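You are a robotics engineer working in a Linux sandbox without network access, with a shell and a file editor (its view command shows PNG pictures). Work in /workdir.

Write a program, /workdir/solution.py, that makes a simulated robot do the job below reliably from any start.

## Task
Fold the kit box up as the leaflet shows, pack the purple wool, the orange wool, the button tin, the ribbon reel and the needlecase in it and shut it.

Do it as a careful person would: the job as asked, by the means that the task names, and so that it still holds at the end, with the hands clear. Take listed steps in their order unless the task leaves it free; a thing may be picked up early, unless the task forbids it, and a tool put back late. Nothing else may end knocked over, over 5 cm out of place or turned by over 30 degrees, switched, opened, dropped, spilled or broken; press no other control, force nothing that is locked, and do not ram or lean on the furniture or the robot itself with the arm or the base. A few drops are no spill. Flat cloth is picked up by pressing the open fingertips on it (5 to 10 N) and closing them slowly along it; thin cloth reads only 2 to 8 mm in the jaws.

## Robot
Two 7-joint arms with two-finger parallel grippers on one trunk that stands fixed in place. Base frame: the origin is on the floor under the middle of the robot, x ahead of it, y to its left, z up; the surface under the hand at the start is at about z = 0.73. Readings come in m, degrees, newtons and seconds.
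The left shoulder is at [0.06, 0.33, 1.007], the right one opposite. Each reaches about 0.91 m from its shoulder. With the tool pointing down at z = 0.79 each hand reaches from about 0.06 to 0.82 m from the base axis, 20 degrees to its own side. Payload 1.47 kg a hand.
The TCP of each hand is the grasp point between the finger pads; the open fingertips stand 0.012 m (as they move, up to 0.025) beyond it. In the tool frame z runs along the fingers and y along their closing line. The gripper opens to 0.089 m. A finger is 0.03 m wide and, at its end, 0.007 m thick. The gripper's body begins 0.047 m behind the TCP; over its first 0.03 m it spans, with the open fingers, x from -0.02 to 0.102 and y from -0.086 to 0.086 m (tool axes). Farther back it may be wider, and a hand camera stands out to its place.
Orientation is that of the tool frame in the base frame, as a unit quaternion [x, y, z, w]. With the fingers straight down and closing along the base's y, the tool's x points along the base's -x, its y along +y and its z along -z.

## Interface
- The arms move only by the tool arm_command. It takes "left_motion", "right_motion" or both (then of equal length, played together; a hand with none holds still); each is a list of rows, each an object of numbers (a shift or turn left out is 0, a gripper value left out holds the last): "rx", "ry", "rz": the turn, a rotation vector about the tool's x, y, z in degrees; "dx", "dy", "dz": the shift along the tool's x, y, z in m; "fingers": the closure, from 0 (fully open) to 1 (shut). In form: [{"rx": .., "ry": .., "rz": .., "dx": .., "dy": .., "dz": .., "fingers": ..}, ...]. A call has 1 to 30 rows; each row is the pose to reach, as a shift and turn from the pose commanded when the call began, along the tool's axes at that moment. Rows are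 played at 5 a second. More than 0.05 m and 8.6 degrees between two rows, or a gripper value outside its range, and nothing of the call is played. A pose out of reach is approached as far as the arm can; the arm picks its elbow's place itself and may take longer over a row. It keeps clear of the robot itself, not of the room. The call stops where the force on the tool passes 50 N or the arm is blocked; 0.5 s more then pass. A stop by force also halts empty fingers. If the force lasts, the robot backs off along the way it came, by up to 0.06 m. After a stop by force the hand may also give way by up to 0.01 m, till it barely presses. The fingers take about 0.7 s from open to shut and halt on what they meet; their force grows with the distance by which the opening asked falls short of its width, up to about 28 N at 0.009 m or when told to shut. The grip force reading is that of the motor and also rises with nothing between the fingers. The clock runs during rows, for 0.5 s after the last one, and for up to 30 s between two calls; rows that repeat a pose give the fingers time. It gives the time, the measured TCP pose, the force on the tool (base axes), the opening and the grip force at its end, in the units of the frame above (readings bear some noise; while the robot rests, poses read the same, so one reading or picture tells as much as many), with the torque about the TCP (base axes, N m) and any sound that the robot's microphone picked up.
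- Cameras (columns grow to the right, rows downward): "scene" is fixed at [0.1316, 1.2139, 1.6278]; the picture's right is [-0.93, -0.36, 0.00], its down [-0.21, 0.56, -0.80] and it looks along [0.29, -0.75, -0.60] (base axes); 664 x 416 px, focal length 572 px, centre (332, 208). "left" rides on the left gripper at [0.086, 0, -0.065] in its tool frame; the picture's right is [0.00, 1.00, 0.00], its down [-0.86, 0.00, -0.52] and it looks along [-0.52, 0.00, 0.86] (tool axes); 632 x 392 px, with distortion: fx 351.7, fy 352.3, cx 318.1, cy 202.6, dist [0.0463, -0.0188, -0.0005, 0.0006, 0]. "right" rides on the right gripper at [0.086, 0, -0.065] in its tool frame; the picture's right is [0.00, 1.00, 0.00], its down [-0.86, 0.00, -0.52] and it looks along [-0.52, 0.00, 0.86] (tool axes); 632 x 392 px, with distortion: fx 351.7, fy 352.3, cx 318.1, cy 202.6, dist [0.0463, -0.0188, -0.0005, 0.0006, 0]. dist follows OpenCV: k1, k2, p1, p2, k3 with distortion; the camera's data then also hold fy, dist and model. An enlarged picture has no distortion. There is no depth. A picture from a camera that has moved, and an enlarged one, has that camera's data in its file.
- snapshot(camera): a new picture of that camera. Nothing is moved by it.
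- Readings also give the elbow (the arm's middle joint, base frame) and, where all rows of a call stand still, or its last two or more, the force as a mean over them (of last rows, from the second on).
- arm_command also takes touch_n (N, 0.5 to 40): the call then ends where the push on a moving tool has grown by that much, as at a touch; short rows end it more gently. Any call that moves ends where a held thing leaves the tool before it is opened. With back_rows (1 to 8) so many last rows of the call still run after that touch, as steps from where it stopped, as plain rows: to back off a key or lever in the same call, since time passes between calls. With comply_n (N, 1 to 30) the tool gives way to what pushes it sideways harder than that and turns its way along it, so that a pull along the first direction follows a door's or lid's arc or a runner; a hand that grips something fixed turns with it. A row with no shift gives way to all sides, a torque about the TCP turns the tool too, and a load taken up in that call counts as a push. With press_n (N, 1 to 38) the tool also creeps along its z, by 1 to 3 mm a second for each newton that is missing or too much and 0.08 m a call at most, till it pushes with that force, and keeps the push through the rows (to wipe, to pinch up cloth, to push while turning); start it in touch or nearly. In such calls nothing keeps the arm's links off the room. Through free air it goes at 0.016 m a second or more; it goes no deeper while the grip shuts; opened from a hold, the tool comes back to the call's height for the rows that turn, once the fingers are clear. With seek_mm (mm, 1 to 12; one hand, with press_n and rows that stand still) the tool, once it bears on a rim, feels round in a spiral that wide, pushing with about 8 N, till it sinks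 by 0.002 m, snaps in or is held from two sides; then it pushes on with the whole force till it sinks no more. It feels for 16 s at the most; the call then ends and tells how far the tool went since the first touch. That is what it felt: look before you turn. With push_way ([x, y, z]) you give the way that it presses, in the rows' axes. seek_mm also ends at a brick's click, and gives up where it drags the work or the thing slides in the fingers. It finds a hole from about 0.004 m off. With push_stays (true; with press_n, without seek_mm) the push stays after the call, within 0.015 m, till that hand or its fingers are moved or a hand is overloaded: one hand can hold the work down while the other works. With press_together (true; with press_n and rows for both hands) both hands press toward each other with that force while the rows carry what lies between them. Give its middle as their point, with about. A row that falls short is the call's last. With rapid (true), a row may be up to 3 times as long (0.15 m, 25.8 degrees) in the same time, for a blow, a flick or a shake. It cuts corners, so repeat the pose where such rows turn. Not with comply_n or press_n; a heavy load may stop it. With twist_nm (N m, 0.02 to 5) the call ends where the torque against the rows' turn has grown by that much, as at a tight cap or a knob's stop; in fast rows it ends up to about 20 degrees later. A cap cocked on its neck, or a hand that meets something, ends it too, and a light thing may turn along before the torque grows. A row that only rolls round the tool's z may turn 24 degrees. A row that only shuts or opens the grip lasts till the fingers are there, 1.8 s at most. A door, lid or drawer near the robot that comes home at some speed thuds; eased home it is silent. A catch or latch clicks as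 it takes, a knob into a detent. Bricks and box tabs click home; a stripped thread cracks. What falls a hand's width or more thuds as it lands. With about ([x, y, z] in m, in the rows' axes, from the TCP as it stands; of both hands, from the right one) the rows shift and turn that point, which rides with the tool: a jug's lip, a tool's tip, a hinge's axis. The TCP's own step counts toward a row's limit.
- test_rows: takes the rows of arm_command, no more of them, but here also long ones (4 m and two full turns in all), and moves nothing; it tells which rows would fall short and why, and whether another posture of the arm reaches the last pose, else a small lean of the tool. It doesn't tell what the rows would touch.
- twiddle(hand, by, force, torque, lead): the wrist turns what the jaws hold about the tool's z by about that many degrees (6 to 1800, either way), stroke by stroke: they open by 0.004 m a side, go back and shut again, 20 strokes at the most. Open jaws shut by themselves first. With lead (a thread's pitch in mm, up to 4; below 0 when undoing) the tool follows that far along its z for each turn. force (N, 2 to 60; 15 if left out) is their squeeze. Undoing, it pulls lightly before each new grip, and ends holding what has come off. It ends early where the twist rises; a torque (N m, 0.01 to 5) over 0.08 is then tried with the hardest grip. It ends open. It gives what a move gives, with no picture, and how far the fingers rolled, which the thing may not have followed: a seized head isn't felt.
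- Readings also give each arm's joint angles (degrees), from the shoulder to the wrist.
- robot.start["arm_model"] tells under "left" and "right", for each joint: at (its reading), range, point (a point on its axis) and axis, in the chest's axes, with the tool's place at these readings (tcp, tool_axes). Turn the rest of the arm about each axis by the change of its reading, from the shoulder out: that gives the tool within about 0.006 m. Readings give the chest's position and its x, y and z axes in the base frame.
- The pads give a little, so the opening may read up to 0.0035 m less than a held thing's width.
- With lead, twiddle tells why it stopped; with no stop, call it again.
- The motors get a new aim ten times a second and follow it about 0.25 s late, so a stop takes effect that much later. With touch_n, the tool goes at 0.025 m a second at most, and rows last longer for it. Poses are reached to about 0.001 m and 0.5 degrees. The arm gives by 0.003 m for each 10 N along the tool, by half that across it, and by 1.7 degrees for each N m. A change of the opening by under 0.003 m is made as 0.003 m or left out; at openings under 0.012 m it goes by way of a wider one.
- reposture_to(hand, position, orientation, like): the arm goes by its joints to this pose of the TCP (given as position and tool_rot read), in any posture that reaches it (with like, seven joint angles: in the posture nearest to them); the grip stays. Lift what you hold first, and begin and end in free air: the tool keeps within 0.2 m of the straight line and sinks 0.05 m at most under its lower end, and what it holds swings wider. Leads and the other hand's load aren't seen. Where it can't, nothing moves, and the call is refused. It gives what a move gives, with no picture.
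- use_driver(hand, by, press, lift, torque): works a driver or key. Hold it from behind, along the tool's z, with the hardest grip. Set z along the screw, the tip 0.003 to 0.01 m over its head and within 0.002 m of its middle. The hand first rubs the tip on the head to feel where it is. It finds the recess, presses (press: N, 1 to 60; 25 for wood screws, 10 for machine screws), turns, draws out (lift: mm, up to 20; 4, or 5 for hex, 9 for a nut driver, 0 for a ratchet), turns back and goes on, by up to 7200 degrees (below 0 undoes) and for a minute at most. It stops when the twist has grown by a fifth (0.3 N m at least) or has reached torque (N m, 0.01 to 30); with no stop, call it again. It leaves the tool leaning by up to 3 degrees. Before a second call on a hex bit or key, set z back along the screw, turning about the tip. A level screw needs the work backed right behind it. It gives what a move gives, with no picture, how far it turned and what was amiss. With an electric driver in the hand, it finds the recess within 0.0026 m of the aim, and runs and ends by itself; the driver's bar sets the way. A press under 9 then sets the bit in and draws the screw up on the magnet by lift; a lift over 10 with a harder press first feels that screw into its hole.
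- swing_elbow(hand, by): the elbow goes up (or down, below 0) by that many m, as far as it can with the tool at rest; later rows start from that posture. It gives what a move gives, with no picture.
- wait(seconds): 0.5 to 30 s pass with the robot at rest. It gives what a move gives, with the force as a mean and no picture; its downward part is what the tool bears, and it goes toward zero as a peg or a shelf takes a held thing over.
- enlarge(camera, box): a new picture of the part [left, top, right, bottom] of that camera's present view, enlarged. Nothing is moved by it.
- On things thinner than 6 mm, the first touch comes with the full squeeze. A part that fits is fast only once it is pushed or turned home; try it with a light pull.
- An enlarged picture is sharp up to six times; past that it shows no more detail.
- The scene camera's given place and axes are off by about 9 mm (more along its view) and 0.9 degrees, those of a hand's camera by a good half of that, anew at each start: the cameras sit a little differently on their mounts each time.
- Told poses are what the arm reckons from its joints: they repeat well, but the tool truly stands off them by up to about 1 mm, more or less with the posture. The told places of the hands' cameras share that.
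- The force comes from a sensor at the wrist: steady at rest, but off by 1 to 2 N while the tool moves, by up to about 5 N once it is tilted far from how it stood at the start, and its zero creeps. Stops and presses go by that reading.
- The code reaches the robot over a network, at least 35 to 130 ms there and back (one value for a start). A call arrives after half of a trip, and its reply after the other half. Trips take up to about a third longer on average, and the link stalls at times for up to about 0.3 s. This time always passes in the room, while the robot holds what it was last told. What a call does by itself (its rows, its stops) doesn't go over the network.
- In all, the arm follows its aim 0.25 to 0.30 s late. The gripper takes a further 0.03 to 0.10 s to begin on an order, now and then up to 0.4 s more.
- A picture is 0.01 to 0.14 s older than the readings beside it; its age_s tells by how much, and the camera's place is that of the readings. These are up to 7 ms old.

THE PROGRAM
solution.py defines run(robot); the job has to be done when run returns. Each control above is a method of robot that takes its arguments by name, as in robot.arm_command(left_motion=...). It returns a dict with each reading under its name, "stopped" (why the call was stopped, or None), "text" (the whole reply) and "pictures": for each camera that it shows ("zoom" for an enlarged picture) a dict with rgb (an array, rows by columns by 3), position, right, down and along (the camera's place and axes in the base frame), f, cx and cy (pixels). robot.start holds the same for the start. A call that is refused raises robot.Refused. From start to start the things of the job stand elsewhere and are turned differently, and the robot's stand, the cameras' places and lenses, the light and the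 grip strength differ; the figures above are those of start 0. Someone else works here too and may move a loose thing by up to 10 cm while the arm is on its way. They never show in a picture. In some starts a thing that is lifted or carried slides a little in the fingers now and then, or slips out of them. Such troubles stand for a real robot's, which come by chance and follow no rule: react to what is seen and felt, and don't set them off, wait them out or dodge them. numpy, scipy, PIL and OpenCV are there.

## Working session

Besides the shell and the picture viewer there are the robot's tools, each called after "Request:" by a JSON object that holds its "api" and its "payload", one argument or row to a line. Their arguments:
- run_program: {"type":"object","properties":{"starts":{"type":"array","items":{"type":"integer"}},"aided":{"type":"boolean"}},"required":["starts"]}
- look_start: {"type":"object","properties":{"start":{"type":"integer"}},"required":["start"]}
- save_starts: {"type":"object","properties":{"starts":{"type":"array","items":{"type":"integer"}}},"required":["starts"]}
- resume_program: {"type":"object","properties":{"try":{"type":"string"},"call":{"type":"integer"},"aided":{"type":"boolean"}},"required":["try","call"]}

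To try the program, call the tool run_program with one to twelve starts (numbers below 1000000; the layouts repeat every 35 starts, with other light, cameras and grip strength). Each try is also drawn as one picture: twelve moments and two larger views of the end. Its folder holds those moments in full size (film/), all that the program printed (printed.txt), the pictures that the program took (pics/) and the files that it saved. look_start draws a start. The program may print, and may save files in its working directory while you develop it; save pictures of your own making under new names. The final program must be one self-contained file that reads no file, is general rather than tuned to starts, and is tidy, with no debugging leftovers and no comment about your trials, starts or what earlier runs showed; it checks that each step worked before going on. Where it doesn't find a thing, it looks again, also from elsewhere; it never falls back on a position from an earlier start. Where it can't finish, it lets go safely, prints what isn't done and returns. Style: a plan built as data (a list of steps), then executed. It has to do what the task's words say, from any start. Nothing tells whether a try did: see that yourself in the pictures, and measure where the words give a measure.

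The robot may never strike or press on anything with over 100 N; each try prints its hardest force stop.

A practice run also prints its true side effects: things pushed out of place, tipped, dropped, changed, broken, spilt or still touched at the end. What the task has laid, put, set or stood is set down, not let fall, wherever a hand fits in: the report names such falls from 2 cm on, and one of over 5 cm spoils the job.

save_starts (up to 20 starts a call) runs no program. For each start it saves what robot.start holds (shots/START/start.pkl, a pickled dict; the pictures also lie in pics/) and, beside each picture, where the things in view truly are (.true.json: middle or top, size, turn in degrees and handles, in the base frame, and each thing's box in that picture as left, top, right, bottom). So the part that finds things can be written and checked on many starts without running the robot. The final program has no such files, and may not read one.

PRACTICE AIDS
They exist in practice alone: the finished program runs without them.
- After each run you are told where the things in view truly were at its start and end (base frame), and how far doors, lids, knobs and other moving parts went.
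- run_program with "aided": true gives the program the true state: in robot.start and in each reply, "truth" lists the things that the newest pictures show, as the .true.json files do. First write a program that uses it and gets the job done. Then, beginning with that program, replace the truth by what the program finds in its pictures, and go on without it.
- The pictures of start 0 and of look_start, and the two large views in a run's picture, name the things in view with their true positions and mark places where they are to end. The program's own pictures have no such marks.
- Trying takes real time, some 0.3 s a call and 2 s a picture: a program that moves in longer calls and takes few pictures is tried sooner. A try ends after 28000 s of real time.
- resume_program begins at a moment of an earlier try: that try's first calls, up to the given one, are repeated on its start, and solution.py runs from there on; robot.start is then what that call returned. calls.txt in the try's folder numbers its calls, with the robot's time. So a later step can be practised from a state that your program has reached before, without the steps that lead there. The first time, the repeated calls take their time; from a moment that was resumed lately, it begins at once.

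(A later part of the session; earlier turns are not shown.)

View /workdir/runs/003_start6/film.png

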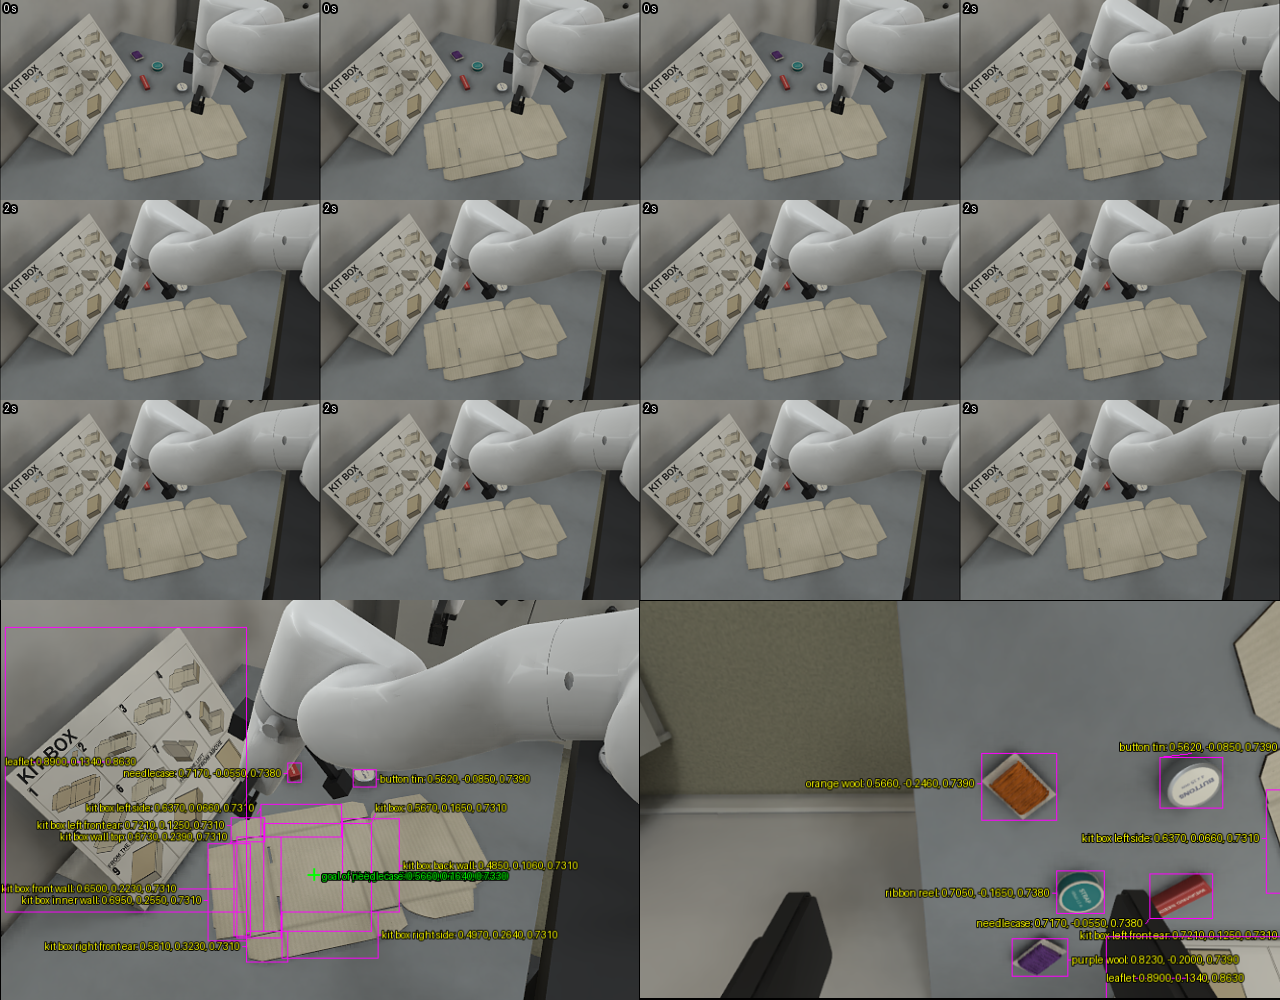

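```bash
cd /workdir; python3 -c "
import cv2,numpy as np
d='runs/003_start6/pics/'
for n in ['001_zoom','003_left','004_zoom']: print(cv2.imread(d+n+'.png').shape)
im=cv2.imread(d+'003_left.png'); cv2.imwrite('pics/a.png',cv2.resize(im[::-1,::-1],None,fx=2,fy=2,interpolation=cv2.INTER_CUBIC))
"; cat runs/003_start6/pics/004_zoom.json
```

```text
(416, 664, 3)
(392, 632, 3)
(389, 632, 3)
{"position": [0.5177, 0.2202, 1.0315], "right": [0.0016, 1.0, -0.0009], "down": [0.6269, -0.0002, 0.779], "along": [0.779, -0.0018, -0.6269], "f": 992.4, "cx": 616.4, "cy": 562.9, "age_s": 0.119}
```

View /workdir/pics/a.png

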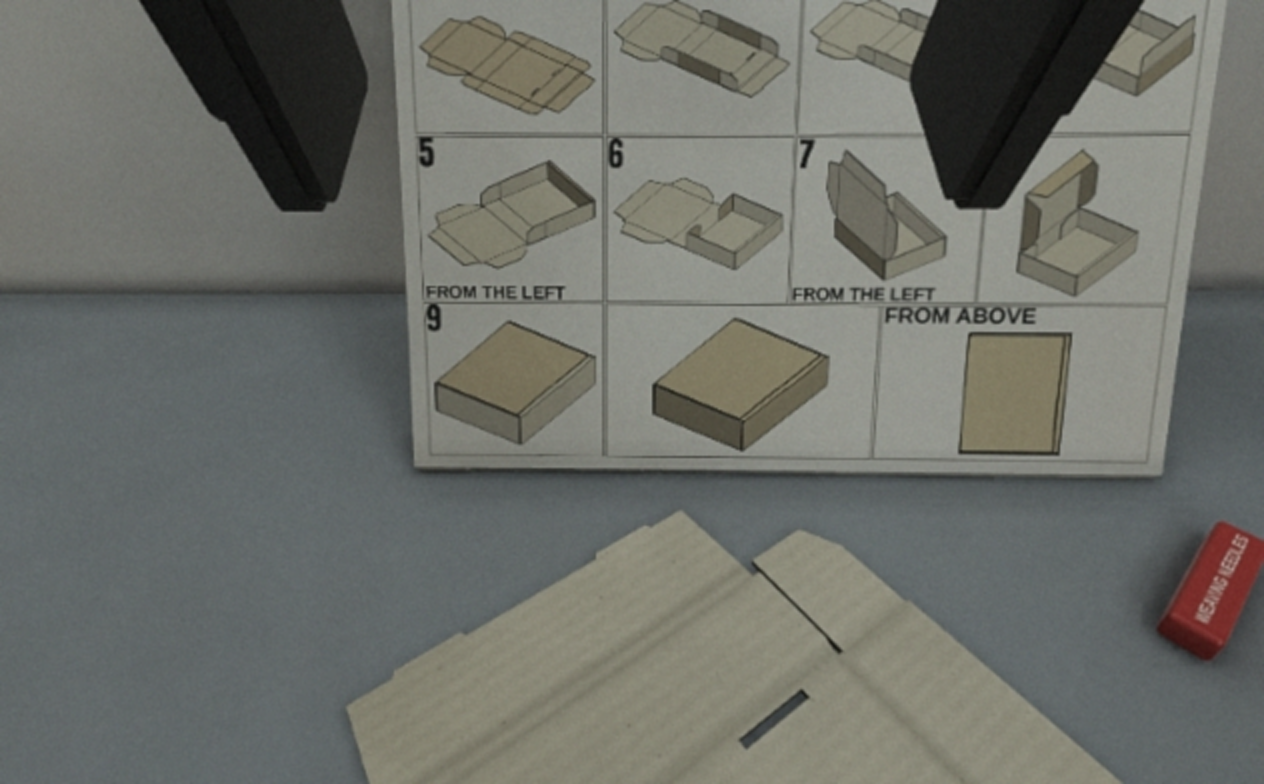

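```bash
cd /workdir; cat > solution.py <<'EOF'
import numpy as np, cv2, json
from scipy.spatial.transform import Rotation as Rot
def run(robot):
    R=Rot.from_quat([0,1,0,0])*Rot.from_euler('y',-25,degrees=True)
    r=robot.reposture_to(hand='left',position=[0.62,0.135,1.08],orientation=list(R.as_quat()))
    r=robot.snapshot(camera='left')
    for b in ([130,170,320,290],[320,170,510,290],[130,60,320,180],[320,60,510,180]):
        r=robot.enlarge(camera='left',box=b)
    R=Rot.from_euler('z',35,degrees=True)*Rot.from_quat([0,1,0,0])*Rot.from_euler('y',25,degrees=True)
    r=robot.reposture_to(hand='left',position=[0.53,0.14,1.10],orientation=list(R.as_quat()))
    r=robot.snapshot(camera='left')
    print(json.dumps(r['truth']))
    R=Rot.from_euler('z',-55,degrees=True)*Rot.from_quat([0,1,0,0])*Rot.from_euler('y',25,degrees=True)
    r=robot.reposture_to(hand='left',position=[0.53,0.09,1.05],orientation=list(R.as_quat()))
    r=robot.snapshot(camera='left')
    print(json.dumps(r['truth']))
    for b in ([0,0,316,196],[316,0,632,196],[0,150,316,346],[316,150,632,346]):
        r=robot.enlarge(camera='left',box=b)
        print(json.dumps(r['truth']))
EOF
```

```text
(no output)
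```

Request:
{"api": "run_program", "payload": {
  "starts": [6],
  "aided": true
}}

```text
start 6: the program ran to its end; ended at 10 s after 14 calls; force stops 0; side effects: none; picture: runs/004_start6/film.png
truly, at the start (base frame, m): kit box middle [0.567, 0.165, 0.731], turned 125.0 degrees; purple wool middle [0.823, -0.2, 0.739], turned -36.0 degrees; kit box inside top [0.566, 0.164, 0.733], turned 125.0 degrees; orange wool middle [0.566, -0.246, 0.739], turned 44.0 degrees; button tin middle [0.562, -0.085, 0.739], turned -52.0 degrees; ribbon reel middle [0.705, -0.165, 0.738], turned 30.0 degrees; needlecase middle [0.717, -0.055, 0.738], turned -47.0 degrees; kit box right back ear middle [0.415, 0.205, 0.731], turned to 0.0 degrees (shut 90.0, open 0.0); kit box back wall middle [0.485, 0.106, 0.731], turned to -0.0 degrees (shut 90.0, open 0.0); kit box right lid wing middle [0.34, 0.139, 0.731], turned to 0.0 degrees (shut 90.0, open 0.0); kit box lid middle [0.406, 0.051, 0.731], turned to 0.0 degrees (shut 90.0, open 0.0); kit box right side middle [0.497, 0.264, 0.731], turned to 0.0 degrees (shut 90.0, open 0.0); kit box lid flap middle [0.332, -0.002, 0.731], turned to 0.0 degrees (shut 90.0, open 0.0); kit box left back ear middle [0.555, 0.008, 0.731], turned to 0.0 degrees (shut 90.0, open 0.0); kit box left lid wing middle [0.468, -0.041, 0.731], turned to 0.0 degrees (shut 90.0, open 0.0); kit box right front ear middle [0.581, 0.323, 0.731], turned to -0.0 degrees (shut 90.0, open 0.0)
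truly, at the end (base frame, m): kit box middle [0.567, 0.165, 0.731], turned 125.0 degrees; purple wool middle [0.823, -0.2, 0.739], turned -36.0 degrees; kit box inside top [0.566, 0.164, 0.733], turned 125.0 degrees; orange wool middle [0.566, -0.246, 0.739], turned 44.0 degrees; button tin middle [0.562, -0.085, 0.739], turned -52.0 degrees; ribbon reel middle [0.705, -0.165, 0.738], turned 30.0 degrees; needlecase middle [0.717, -0.055, 0.738], turned -47.0 degrees; kit box back wall middle [0.485, 0.106, 0.731], turned to -0.0 degrees (shut 90.0, open 0.0); kit box left back ear middle [0.555, 0.008, 0.731], turned to 0.0 degrees (shut 90.0, open 0.0); kit box left side middle [0.637, 0.066, 0.731], turned to 0.0 degrees (shut 90.0, open 0.0); kit box lid middle [0.406, 0.051, 0.731], turned to 0.0 degrees (shut 90.0, open 0.0); kit box left lid wing middle [0.468, -0.041, 0.731], turned to 0.0 degrees (shut 90.0, open 0.0); kit box right back ear middle [0.415, 0.205, 0.731], turned to 0.0 degrees (shut 90.0, open 0.0); kit box right side middle [0.497, 0.264, 0.731], turned to 0.0 degrees (shut 90.0, open 0.0); kit box front wall middle [0.65, 0.223, 0.731], turned to -0.0 degrees (shut 90.0, open 0.0); kit box left front ear middle [0.721, 0.125, 0.731], turned to -0.0 degrees (shut 90.0, open 0.0)
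truly, parts that move: kit box right back ear turns from 90 (shut) to 0 (open) degrees: 0 at the start, 0 to 0 on the way, 0 at the end; kit box back wall turns from 90 (shut) to 0 (open) degrees: -0 at the start, -0 to -0 on the way, -0 at the end; kit box right lid wing turns from 90 (shut) to 0 (open) degrees: 0 at the start, 0 to 0 on the way, 0 at the end; kit box lid turns from 90 (shut) to 0 (open) degrees: 0 at the start, 0 to 0 on the way, 0 at the end; kit box right side turns from 90 (shut) to 0 (open) degrees: 0 at the start, 0 to 0 on the way, 0 at the end; kit box lid flap turns from 90 (shut) to 0 (open) degrees: 0 at the start, 0 to 0 on the way, 0 at the end; kit box left back ear turns from 90 (shut) to 0 (open) degrees: 0 at the start, 0 to 0 on the way, 0 at the end; kit box left lid wing turns from 90 (shut) to 0 (open) degrees: 0 at the start, 0 to 0 on the way, 0 at the end
 "yaw": -36.0, "tilt": 0, "foot_top_z": [0.73, 0.748]}, {"name": "kit box inside", "top": [0.566, 0.164, 0.733], "size": [0.166, 0.116], "yaw": 125.0}, {"name": "orange wool", "centre": [0.566, -0.246, 0.739], "size": [0.062, 0.042, 0.018], "yaw": 44.0, "tilt": 0, "foot_top_z": [0.73, 0.748]}, {"name": "button tin", "centre": [0.562, -0.085, 0.739], "size": [0.047, 0.047, 0.018], "yaw": -52.0, "tilt": 0, "foot_top_z": [0.73, 0.748]}, {"name": "ribbon reel", "centre": [0.705, -0.165, 0.738], "size": [0.05, 0.05, 0.017], "yaw": 30.0, "tilt": 0, "foot_top_z": [0.73, 0.747]}, {"name": "needlecase", "centre": [0.717, -0.055, 0.738], "size": [0.08, 0.022, 0.016], "yaw": -47.0, "tilt": 0, "foot_top_z": [0.73, 0.746]}, {"name": "kit box back wall", "centre": [0.485, 0.106, 0.731], "moves": "turns", "axis": [-0.58, 0.82, 0.0], "pivot": [0.505, 0.12, 0.731], "now": -0.0, "shut_open": [90.0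, 0.0]}, {"name": "kit box left back ear", "centre": [0.555, 0.008, 0.731], "handles": [[0.532, 0.004, 0.731]], "moves": "turns", "axis": [-0.58, 0.82, 0.0], "pivot": [0.578, 0.023, 0.731], "now": 0.0, "shut_open": [90.0, 0.0]}, {"name": "kit box left side", "centre": [0.637, 0.066, 0.731], "moves": "turns", "axis": [-0.82, -0.58, 0.0], "pivot": [0.623, 0.086, 0.731], "now": 0.0, "shut_open": [90.0, 0.0]}, {"name": "kit box lid", "centre": [0.406, 0.051, 0.731], "moves": "turns", "axis": [-0.58, 0.82, 0.0], "pivot": [0.465, 0.092, 0.731], "now": 0.0, "shut_open": [90.0, 0.0]}, {"name": "kit box left lid wing", "centre": [0.468, -0.041, 0.731], "handles": [[0.467, -0.06, 0.731]], "moves": "turns", "axis": [-0.82, -0.58, 0.0], "pivot": [0.46, -0.024, 0.731], "now": 0.0, "shut_open": [90.0, 0.0]}, {"name": "kit box right back ear", "centre": [0.415, 0.205, 0.731], "handles": [[0.401, 0.19, 0.731]], "moves": "turns", "axis": [-0.58, 0.82, 0.0], "pivot": [0.437, 0.222, 0.731], "now": 0.0, "shut_open": [90.0, 0.0]}, {"name": "kit box right side", "centre": [0.497, 0.264, 0.731], "moves": "turns", "axis": [0.82, 0.58, 0.0], "pivot": [0.512, 0.243, 0.731], "now": 0.0, "shut_open": [90.0, 0.0]}, {"name": "kit box front wall", "centre": [0.65, 0.223, 0.731], "moves": "turns", "axis": [0.58, -0.82, 0.0], "pivot": [0.63, 0.209, 0.731], "now": -0.0, "shut_open": [90.0, 0.0]}, {"name": "kit box left front ear", "centre": [0.721, 0.125, 0.731], "handles": [[0.734, 0.146, 0.731]], "moves": "turns", "axis": [0.58, -0.82, 0.0], "pivot": [0.698, 0.108, 0.731], "now": -0.0, "shut_open": [90.0, 0.0]}]
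```

```bash
cd /workdir; ls runs/004_start6/pics; python3 -c "
import cv2,numpy as np
d='runs/004_start6/pics/'
g=lambda n: cv2.resize(cv2.imread(d+n+'.png'),(790,500))[::-1,::-1]
im=np.vstack([np.hstack([g('004_zoom'),g('003_zoom')]),np.hstack([g('006_zoom'),g('005_zoom')])])
cv2.imwrite('pics/a.png',np.clip(im*1.4,0,255).astype(np.uint8))
cv2.imwrite('pics/b.png',np.vstack([cv2.resize(cv2.imread(d+n+'.png'),None,fx=1.5,fy=1.5) for n in ['008_left','010_left']]))
"
```

```text
000_left.json
000_left.png
000_right.json
000_right.png
000_scene.json
000_scene.png
002_left.json
002_left.png
003_zoom.json
003_zoom.png
004_zoom.json
004_zoom.png
005_zoom.json
005_zoom.png
006_zoom.json
006_zoom.png
008_left.json
008_left.png
011_left.json
011_left.png
012_zoom.json
012_zoom.png
013_zoom.json
013_zoom.png
014_zoom.json
014_zoom.png
015_zoom.json
015_zoom.png[ WARN:0@0.143] global loadsave.cpp:275 findDecoder imread_('runs/004_start6/pics/010_left.png'): can't open/read file: check file path/integrity
Traceback (most recent call last):
  File "<string>", line 7, in <module>
    cv2.imwrite('pics/b.png',np.vstack([cv2.resize(cv2.imread(d+n+'.png'),None,fx=1.5,fy=1.5) for n in ['008_left','010_left']]))
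                                        ~~~~~~~~~~^^^^^^^^^^^^^^^^^^^^^^^^^^^^^^^^^^^^^^^^^^^
cv2.error: OpenCV(4.12.0) /io/opencv/modules/imgproc/src/resize.cpp:4208: error: (-215:Assertion failed) !ssize.empty() in function 'resize'
```

View /workdir/pics/a.png

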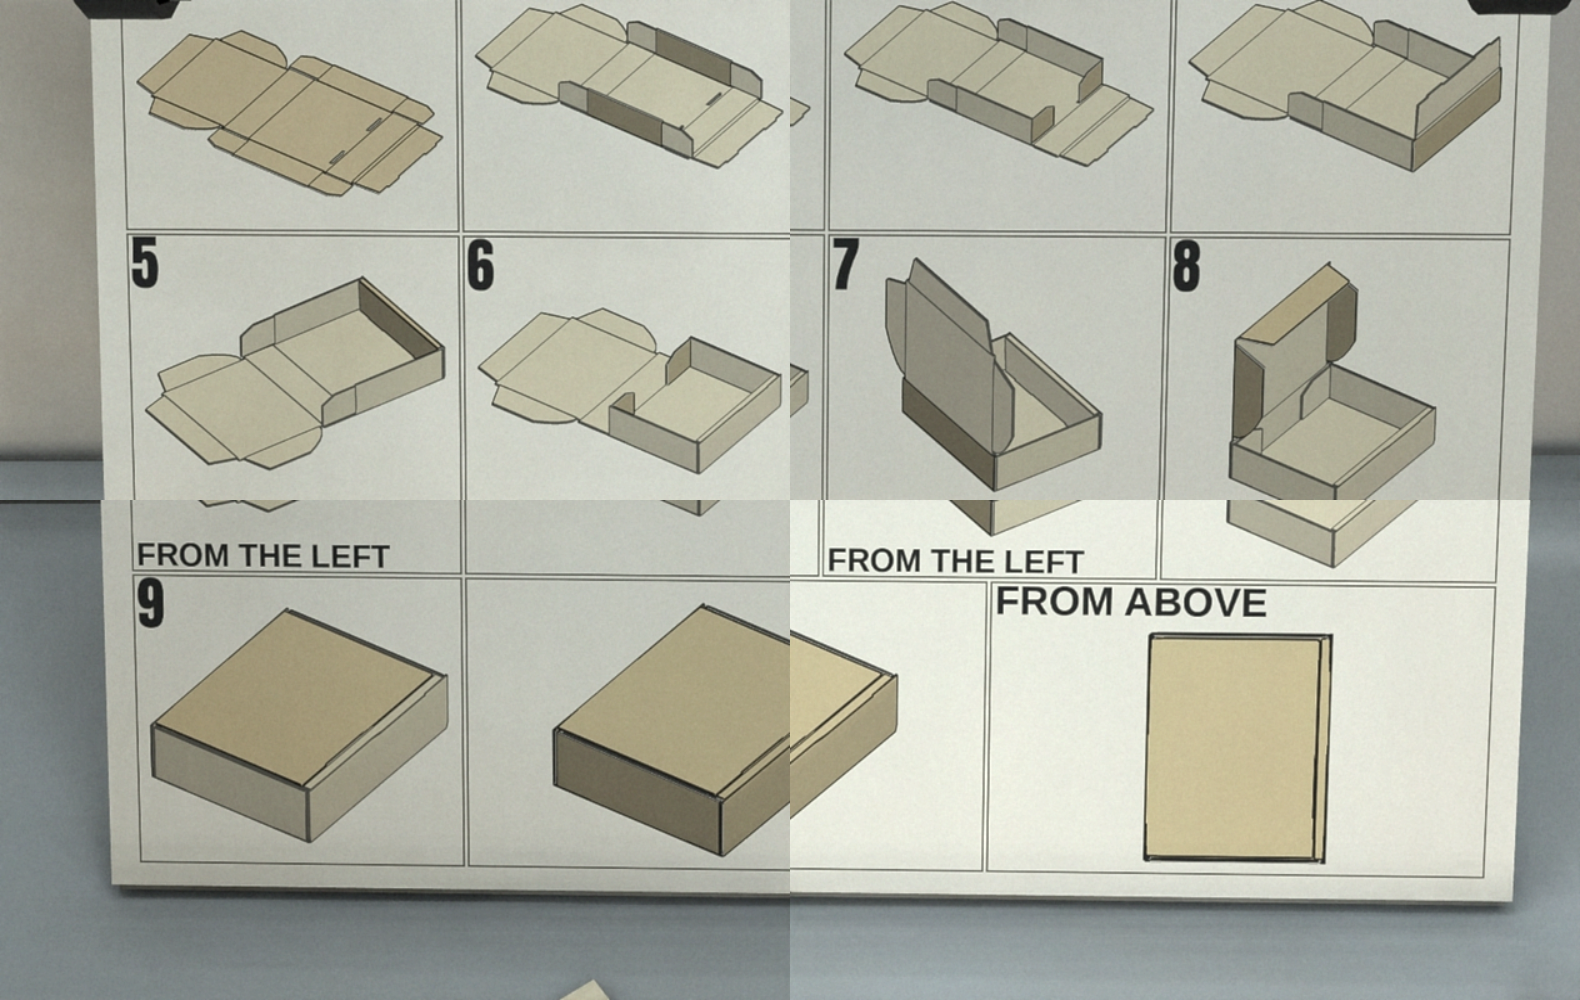

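View /workdir/pics/b.png

```text
The path /workdir/pics/b.png does not exist. Please provide a valid path.
```

```bash
cd /workdir; python3 -c "
import cv2,numpy as np
d='runs/004_start6/pics/'
cv2.imwrite('pics/b.png',np.vstack([np.hstack([cv2.resize(cv2.imread(d+n+'.png'),(948,588)) for n in ['008_left','011_left']]),np.hstack([cv2.resize(cv2.imread(d+'002_left.png')[::-1,::-1],(948,588)),cv2.resize(cv2.imread('runs/003_start6/pics/001_zoom.png'),(948,588))])]))
"
```

```text
(no output)
```

View /workdir/pics/b.png

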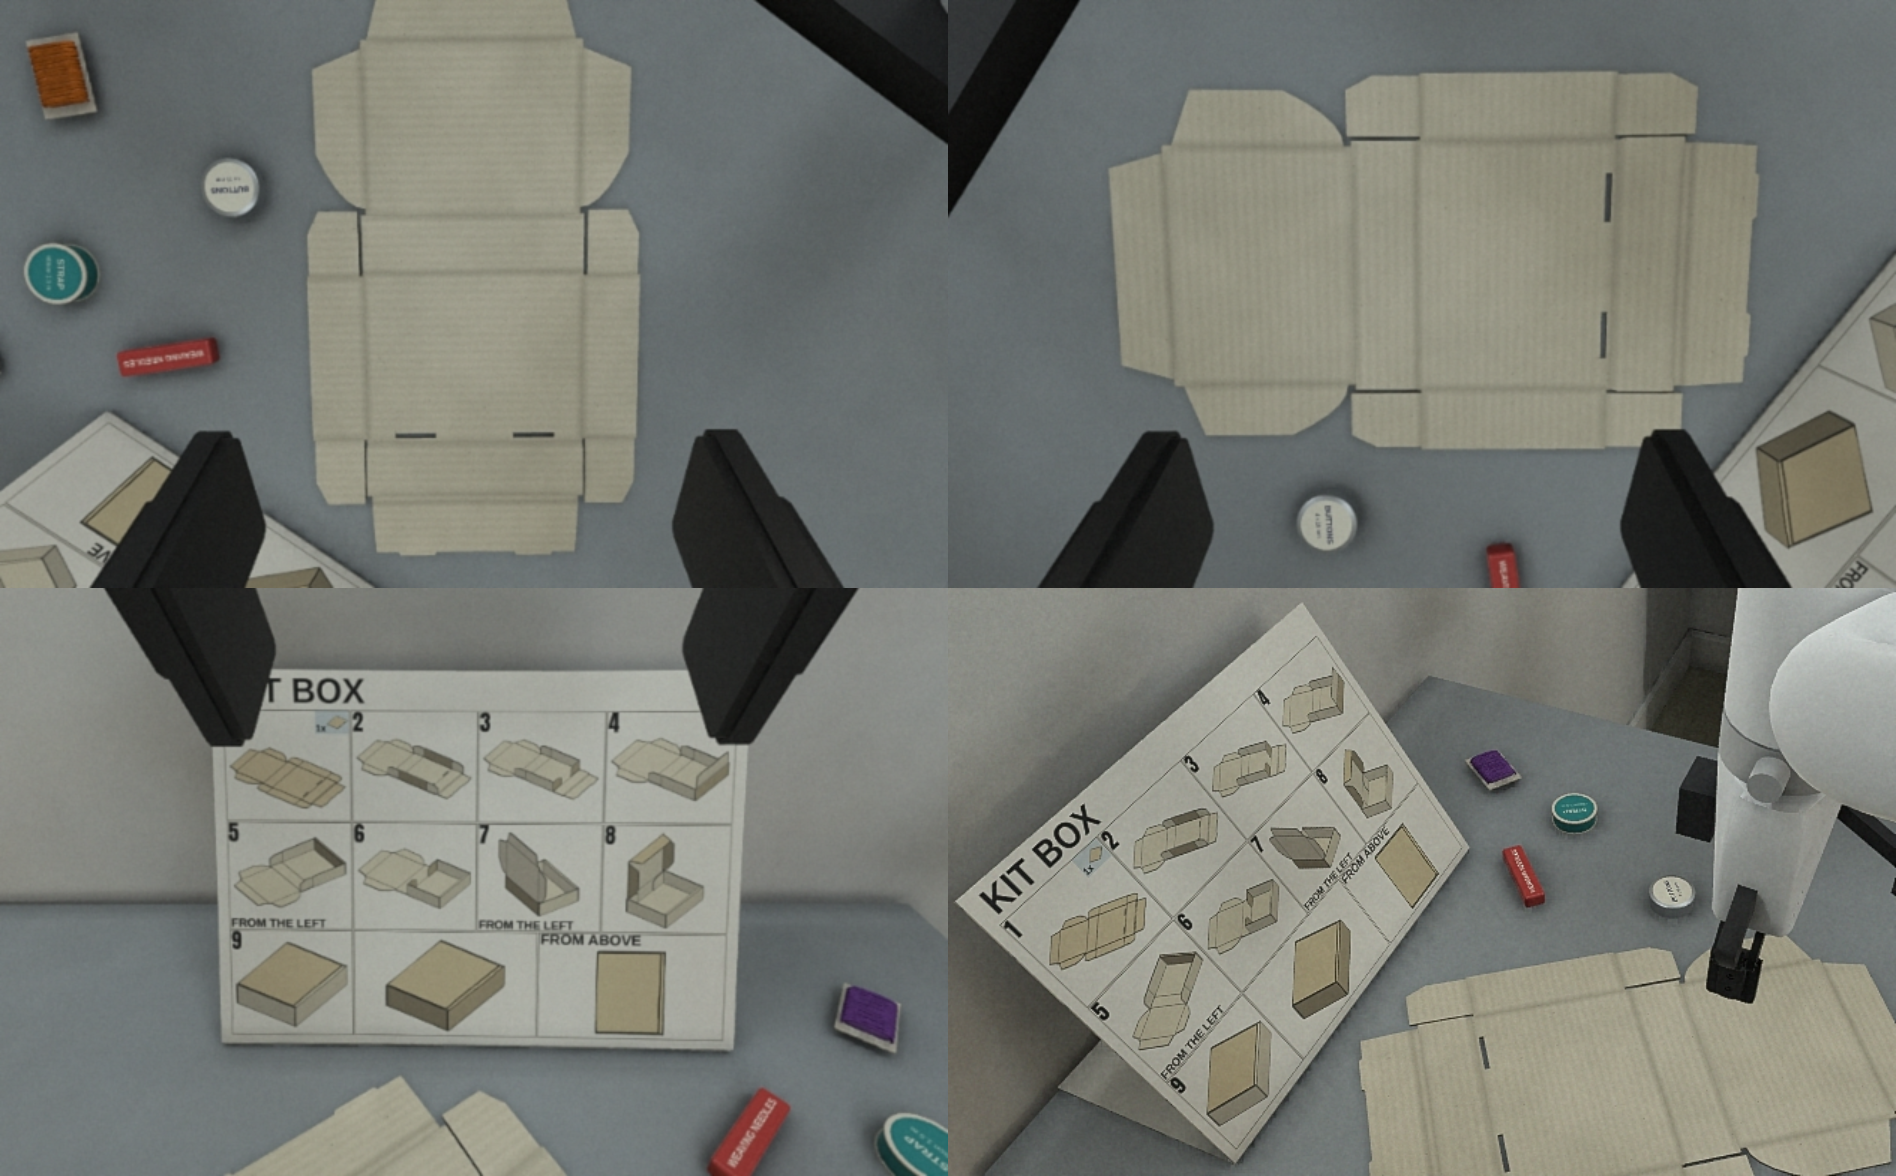

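```bash
cd /workdir; cat > geo.py <<'EOF'
import json,numpy as np,glob,collections
acc=collections.defaultdict(list); leaf=[]
for s in range(35):
    T={}
    for f in glob.glob(f'shots/{s}/pics/*.true.json'):
        for t in json.load(open(f))['things']: T[t['name']]=t
    b=T['kit box']; c=np.array(b['centre']); y=np.radians(b['yaw'])
    # refine yaw with left/right or front/back pivots
    R=np.array([[np.cos(y),np.sin(y),0],[-np.sin(y),np.cos(y),0],[0,0,1]])
    for n,t in T.items():
        if 'moves' in t:
            acc[n].append(np.r_[R@(t['centre']-c),R@(t['pivot']-c),R@t['axis'],R@(t['handles'][0]-c) if 'handles' in t else [0,0,0]])
        elif n=='kit box inside': acc[n].append(np.r_[R@(t['top']-c),np.zeros(9)])
    print(s,b['centre'],b['yaw'],[ (n,T[n].get('centre'),T[n].get('size'),T[n].get('yaw')) for n in T if 'kit' not in n and n not in('purple wool','orange wool','button tin','ribbon reel','needlecase')], [T[n]['size'] for n in('purple wool','orange wool','button tin','ribbon reel','needlecase')] if s<3 else '')
np.set_printoptions(precision=1,suppress=True,linewidth=200)
for n,a in acc.items(): print(f'{n:28s}',len(a),np.mean(a,0)*1000)
EOF
python3 geo.py
```

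```text
0 [0.49, 0.285, 0.731] -51.0 [] [[0.062, 0.042, 0.018], [0.062, 0.042, 0.018], [0.047, 0.047, 0.018], [0.05, 0.05, 0.017], [0.08, 0.022, 0.016]]
1 [0.582, 0.168, 0.731] -1.0 [] [[0.062, 0.042, 0.018], [0.062, 0.042, 0.018], [0.047, 0.047, 0.018], [0.05, 0.05, 0.017], [0.08, 0.022, 0.016]]
2 [0.525, 0.236, 0.731] 50.0 [] [[0.062, 0.042, 0.018], [0.062, 0.042, 0.018], [0.047, 0.047, 0.018], [0.05, 0.05, 0.017], [0.08, 0.022, 0.016]]
3 [0.485, 0.256, 0.731] 55.0 [] 
4 [0.577, 0.223, 0.731] 38.0 [] 
5 [0.647, 0.176, 0.731] 84.0 [] 
6 [0.567, 0.165, 0.731] 125.0 [] 
7 [0.593, 0.212, 0.731] 26.0 [] 
8 [0.447, 0.132, 0.731] 24.0 [] 
9 [0.513, 0.261, 0.731] 50.0 [] 
10 [0.537, 0.155, 0.731] 118.0 [] 
11 [0.6, 0.235, 0.731] 82.0 [] 
12 [0.512, 0.186, 0.731] -18.0 [] 
13 [0.515, 0.256, 0.731] 13.0 [] 
14 [0.566, 0.161, 0.731] -26.0 [] 
15 [0.485, 0.183, 0.731] -42.0 [] 
16 [0.57, 0.187, 0.731] 30.0 [] 
17 [0.545, 0.271, 0.731] 17.0 [] 
18 [0.557, 0.284, 0.731] 57.0 [] 
19 [0.526, 0.259, 0.731] 8.0 [] 
20 [0.628, 0.161, 0.731] 56.0 [] 
21 [0.438, 0.22, 0.731] 23.0 [] 
22 [0.61, 0.131, 0.731] -2.0 [] 
23 [0.534, 0.175, 0.731] 84.0 [] 
24 [0.486, 0.215, 0.731] -10.0 [] 
25 [0.501, 0.248, 0.731] 19.0 [] 
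26 [0.583, 0.168, 0.731] 15.0 [] 
27 [0.579, 0.219, 0.731] 31.0 [] 
28 [0.594, 0.217, 0.731] 13.0 [] 
29 [0.629, 0.279, 0.731] 50.0 [] 
30 [0.628, 0.341, 0.731] 18.0 [] 
31 [0.542, 0.173, 0.731] -9.0 [] 
32 [0.505, 0.195, 0.731] 65.0 [] 
33 [0.571, 0.225, 0.731] 9.0 [] 
34 [0.585, 0.143, 0.731] 19.0 [] 
kit box inside               35 [-0.   1.7  2.   0.   0.   0.   0.   0.   0.   0.   0.   0. ]
kit box front wall           29 [   -0.2  -101.4     0.     -0.2   -76.7     0.  -1000.7     2.7     0.      0.      0.      0. ]
kit box wall top             24 [   -0.3  -129.2     0.     -0.4  -125.8     0.  -1000.8     3.3     0.      0.      0.      0. ]
kit box left front ear       27 [ -121.3  -102.3     0.   -122.    -73.      0.  -1000.6     3.2     0.   -111.5  -125.      0. ]
kit box inner wall           18 [   -0.5  -156.7     0.     -0.4  -132.5     0.  -1000.5     3.      0.     -0.5  -172.9     0. ]
kit box left side            33 [-121.3    0.1    0.   -96.5    0.     0.     2.5 1000.5    0.     0.     0.     0. ]
kit box right front ear      14 [  120.7  -102.8     0.    121.5   -73.5     0.  -1001.      2.2     0.    116.4  -125.5     0. ]
kit box right side           22 [  121.2    -0.3     0.     96.4    -0.2     0.     -2.5 -1000.3     0.      0.      0.      0. ]
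kit box back wall            35 [  -0.   101.1    0.     0.    76.5    0.  1000.5   -2.2    0.     0.     0.     0. ]
kit box left back ear        34 [-120.8  100.8    0.  -121.7   73.3    0.  1000.5   -2.4    0.  -111.   121.7    0. ]
kit box left lid wing        19 [-110.8  200.3    0.   -92.   197.3    0.     0.8 1000.8    0.  -125.2  211.7    0. ]
kit box lid                  22 [   0.   197.3    0.    -0.   125.6    0.  1000.4   -0.9    0.     0.     0.     0. ]
kit box right back ear       20 [ 120.9  100.7    0.   121.7   73.1    0.  1000.4   -1.3    0.   116.7  121.7    0. ]
kit box right lid wing       10 [  110.3   200.4     0.     91.6   197.5     0.      0.1 -1000.4     0.    124.8   211.9     0. ]
kit box lid flap             8 [ -0.8 288.9   0.   -0.6 268.7   0.  999.1  -0.4   0.   -1.  301.6   0. ]
```

```bash
cd /workdir; cat > rect.py <<'EOF'
import json,numpy as np,cv2
def proj(cam,P):
    d=P-np.array(cam['position']); x=d@np.array(cam['right']); y=d@np.array(cam['down']); z=d@np.array(cam['along'])
    x=x/z;y=y/z
    if 'dist' in cam:
        k1,k2,p1,p2,k3=cam['dist']; r=x*x+y*y; g=1+k1*r+k2*r*r+k3*r**3
        x,y=x*g+2*p1*x*y+p2*(r+2*x*x),y*g+p1*(r+2*y*y)+2*p2*x*y
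    return np.stack([cam['f']*x+cam['cx'],cam.get('fy',cam['f'])*y+cam['cy']],-1)
if __name__=='__main__':
    d='runs/004_start6/pics/'
    c=np.array([0.567,0.165]);y=np.radians(125)
    sc=3000
    u,v=np.meshgrid(np.arange(-0.17,0.17,1/sc),np.arange(0.33,-0.2,-1/sc))
    P=np.stack([c[0]+u*np.cos(y)-v*np.sin(y),c[1]+u*np.sin(y)+v*np.cos(y),u*0+0.733],-1)
    out=np.zeros(u.shape+(3,));W=np.zeros(u.shape)
    for n in ['012_zoom','013_zoom','014_zoom','015_zoom']:
        cam=json.load(open(d+n+'.json')); im=cv2.imread(d+n+'.png'); q=proj(cam,P).astype(np.float32)-0.5
        w=cv2.remap(np.ones(im.shape[:2],np.float32),q[...,0],q[...,1],1)
        out+=cv2.remap(im,q[...,0],q[...,1],cv2.INTER_LINEAR); W+=w
    out=(out/np.maximum(W,1e-3)[...,None]).clip(0,255).astype(np.uint8)
    for a in range(-160,170,20):
        x=int((a/1000+0.17)*sc); cv2.line(out,(x,0),(x,12),(0,0,255),1); cv2.putText(out,str(a),(x-12,26),0,0.4,(0,255,255),1)
    for a in range(-200,330,20):
        x=int((0.33-a/1000)*sc); cv2.line(out,(0,x),(12,x),(0,0,255),1); cv2.putText(out,str(a),(14,x+4),0,0.4,(0,255,255),1)
    cv2.imwrite('pics/rect.png',out)
    g=out.astype(float); m=((g[...,2]-g[...,0])>5).astype(np.uint8)
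    m=cv2.morphologyEx(m,cv2.MORPH_OPEN,np.ones((3,3)))
    cs,_=cv2.findContours(m,cv2.RETR_LIST,cv2.CHAIN_APPROX_NONE)
    for cc in sorted(cs,key=cv2.contourArea)[::-1][:3]:
        p=cv2.approxPolyDP(cc,2.0,True)[:,0]
        print([(round(x/3-170,1),round(330-yy/3,1)) for x,yy in p.tolist()])
EOF
python3 rect.py
```

```text
[(-82.7, 311.3), (-94.0, 272.3), (-95.3, 271.0), (-98.7, 271.0), (-100.0, 270.0), (-100.3, 264.3), (-139.3, 248.3), (-140.3, 246.7), (-139.7, 178.3), (-133.3, 165.3), (-121.3, 147.3), (-113.0, 139.3), (-107.3, 135.7), (-100.3, 134.0), (-99.0, 131.3), (-99.3, 129.3), (-102.7, 128.3), (-103.0, 127.3), (-102.7, 79.7), (-104.0, 76.3), (-105.7, 77.3), (-106.7, 131.3), (-139.7, 131.3), (-150.0, 111.3), (-149.7, 77.0), (-151.7, 74.7), (-150.7, -71.0), (-148.7, -73.7), (-148.7, -99.7), (-142.0, -102.0), (-140.3, -104.0), (-140.0, -107.0), (-135.0, -110.0), (-134.3, -131.3), (-105.0, -131.0), (-104.0, -123.0), (-98.7, -125.3), (-96.7, -164.0), (-95.0, -177.0), (-76.0, -177.0), (-72.7, -180.0), (-43.0, -179.7), (-40.3, -177.0), (-37.0, -176.3), (29.7, -175.7), (33.0, -178.7), (63.3, -178.3), (66.0, -175.3), (85.3, -175.0), (88.0, -123.3), (92.7, -121.3), (92.7, -109.7), (93.3, -109.0), (94.0, -110.0), (94.0, -128.0), (94.7, -129.0), (127.7, -128.7), (137.3, -109.3), (137.0, -71.0), (139.0, -69.0), (138.7, 71.7), (138.3, 76.3), (136.3, 78.7), (136.3, 112.3), (126.0, 132.3), (93.3, 132.0), (93.0, 78.3), (91.7, 77.3), (89.7, 80.7), (89.7, 128.7), (86.0, 130.3), (86.7, 134.7), (93.7, 136.3), (101.0, 141.3), (110.0, 151.3), (117.0, 162.3), (125.7, 180.0), (125.0, 248.3), (86.0, 264.0), (85.3, 270.0), (84.0, 271.3), (80.0, 271.7), (78.7, 274.0), (67.3, 311.3)]
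[(-170.0, -159.3), (-170.0, -200.0), (-114.0, -200.0), (-120.7, -195.3), (-122.3, -195.3), (-121.7, -194.0), (-140.0, -182.3), (-140.3, -181.0), (-144.0, -179.0), (-144.0, -178.0), (-146.0, -178.0), (-146.7, -179.0), (-147.0, -176.7), (-148.3, -176.7), (-150.7, -173.3), (-152.0, -173.3), (-153.3, -175.0), (-155.0, -173.3), (-156.0, -173.7), (-156.3, -173.0), (-154.7, -172.3), (-156.0, -171.3), (-156.0, -169.7), (-160.0, -169.3), (-160.0, -167.3), (-164.3, -164.0), (-165.3, -165.7), (-165.7, -163.0)]
[(29.3, -65.7), (30.7, -64.7), (64.7, -64.3), (66.0, -67.3), (64.7, -68.7), (30.3, -69.0)]
```

View /workdir/pics/rect.png

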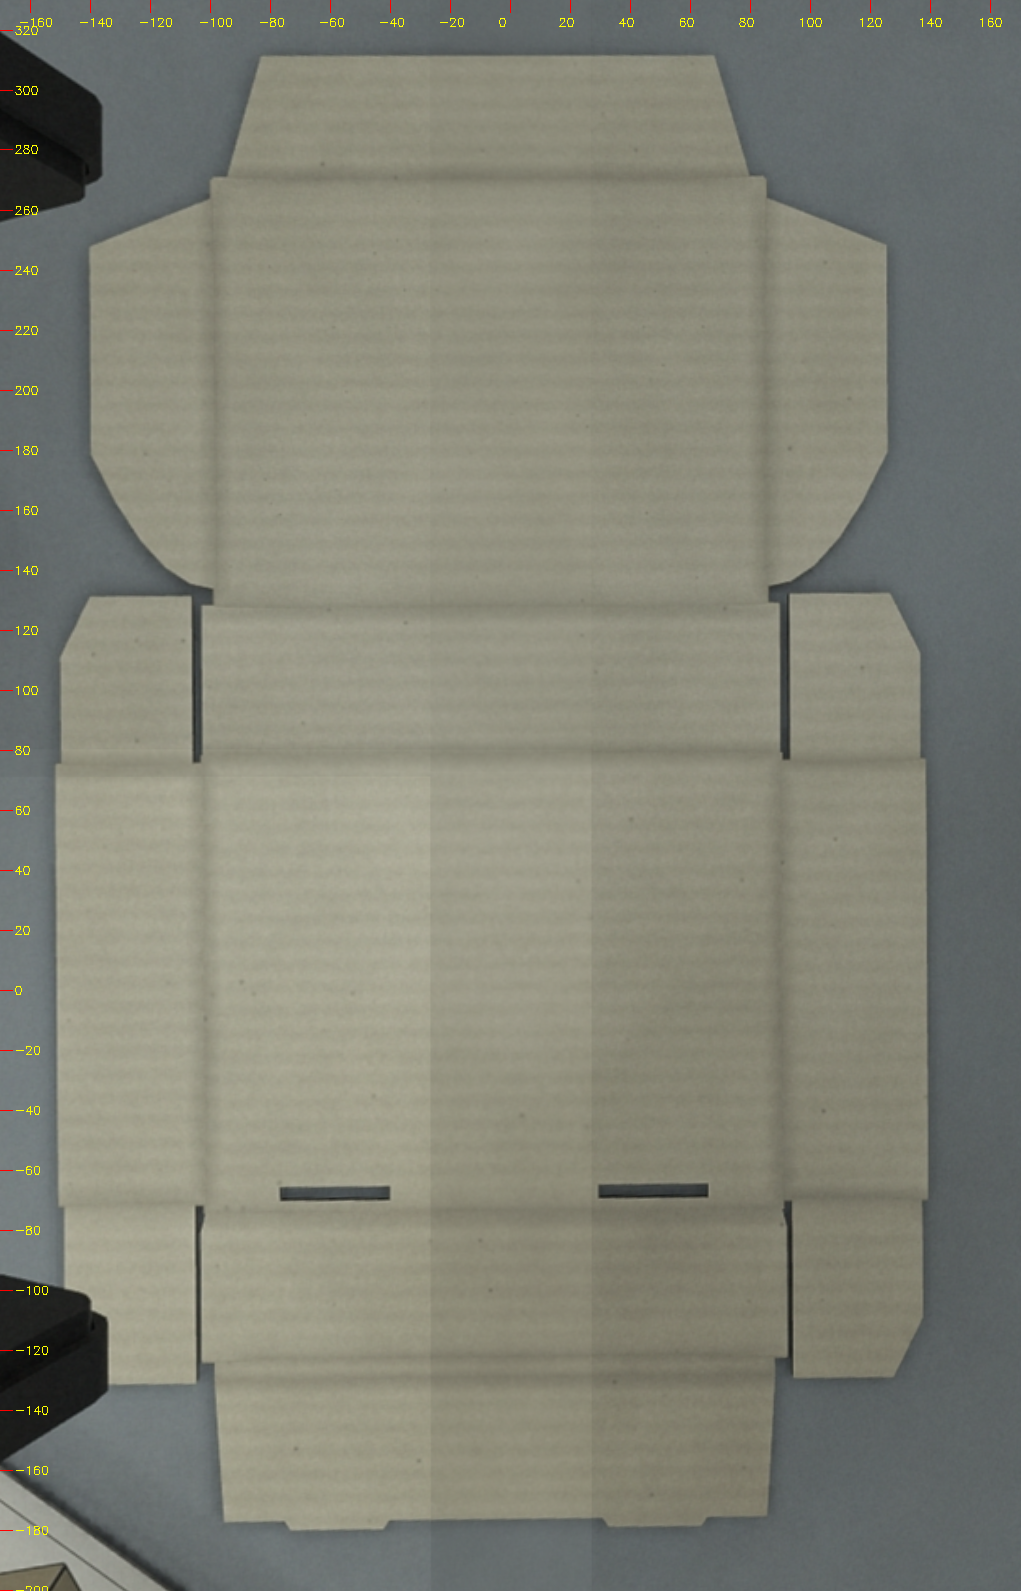

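```bash
cd /workdir; which gcc g++ cc clang; cat > lib0.py <<'EOF'
import numpy as np, cv2, json, time
from scipy.spatial.transform import Rotation as Rot, Slerp
np.set_printoptions(precision=4,suppress=True,linewidth=200)
def rz(a): return Rot.from_euler('z',a,degrees=True)
def rx(a): return Rot.from_euler('x',a,degrees=True)
def ry(a): return Rot.from_euler('y',a,degrees=True)
DOWN=Rot.from_quat([0,1,0,0])
EOF
cat > solution.py <<'EOF'
import numpy as np, cv2, json, time
from scipy.spatial.transform import Rotation as Rot, Slerp
np.set_printoptions(precision=4,suppress=True,linewidth=200)
def rz(a): return Rot.from_euler('z',a,degrees=True)
def rx(a): return Rot.from_euler('x',a,degrees=True)
def ry(a): return Rot.from_euler('y',a,degrees=True)
DOWN=Rot.from_quat([0,1,0,0])
def run(robot):
    t=time.time()
    for f in (0.1,0.25,0.5,0.75,0.9,0.95,1.0,0.5,0):
        r=robot.arm_command(left_motion=[{'fingers':f}]*2)
        print(f,r['left_opening'],r['left_finger_force'],r['time_s'],round(time.time()-t,2),list(r['pictures']),type(r['pictures']))
    print(r['text'])
    r=robot.reposture_to(hand='left',position=[0.62,0.0,0.93],orientation=list(DOWN.as_quat()))
    r=robot.reposture_to(hand='right',position=[0.42,-0.0,0.90],orientation=list((DOWN*ry(-59)).as_quat()))
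    print(r['text'])
    r=robot.snapshot(camera='right')
    r=robot.enlarge(camera='right',box=[190,120,450,280])
    r=robot.arm_command(left_motion=[{'fingers':1}]*2)
    r=robot.enlarge(camera='right',box=[190,120,450,280])
    r=robot.arm_command(left_motion=[{'rz':-22.5*i} for i in range(1,5)])
    r=robot.snapshot(camera='right')
    print(round(time.time()-t,2))
    print(robot.test_rows(left_motion=[{'dx':-0.1},{'dx':-0.3}]))
EOF
```

```text
which: no gcc in (/usr/local/sbin:/usr/local/bin:/usr/sbin:/usr/bin:/sbin:/bin)
which: no g++ in (/usr/local/sbin:/usr/local/bin:/usr/sbin:/usr/bin:/sbin:/bin)
which: no cc in (/usr/local/sbin:/usr/local/bin:/usr/sbin:/usr/bin:/sbin:/bin)
which: no clang in (/usr/local/sbin:/usr/local/bin:/usr/sbin:/usr/bin:/sbin:/bin)
```

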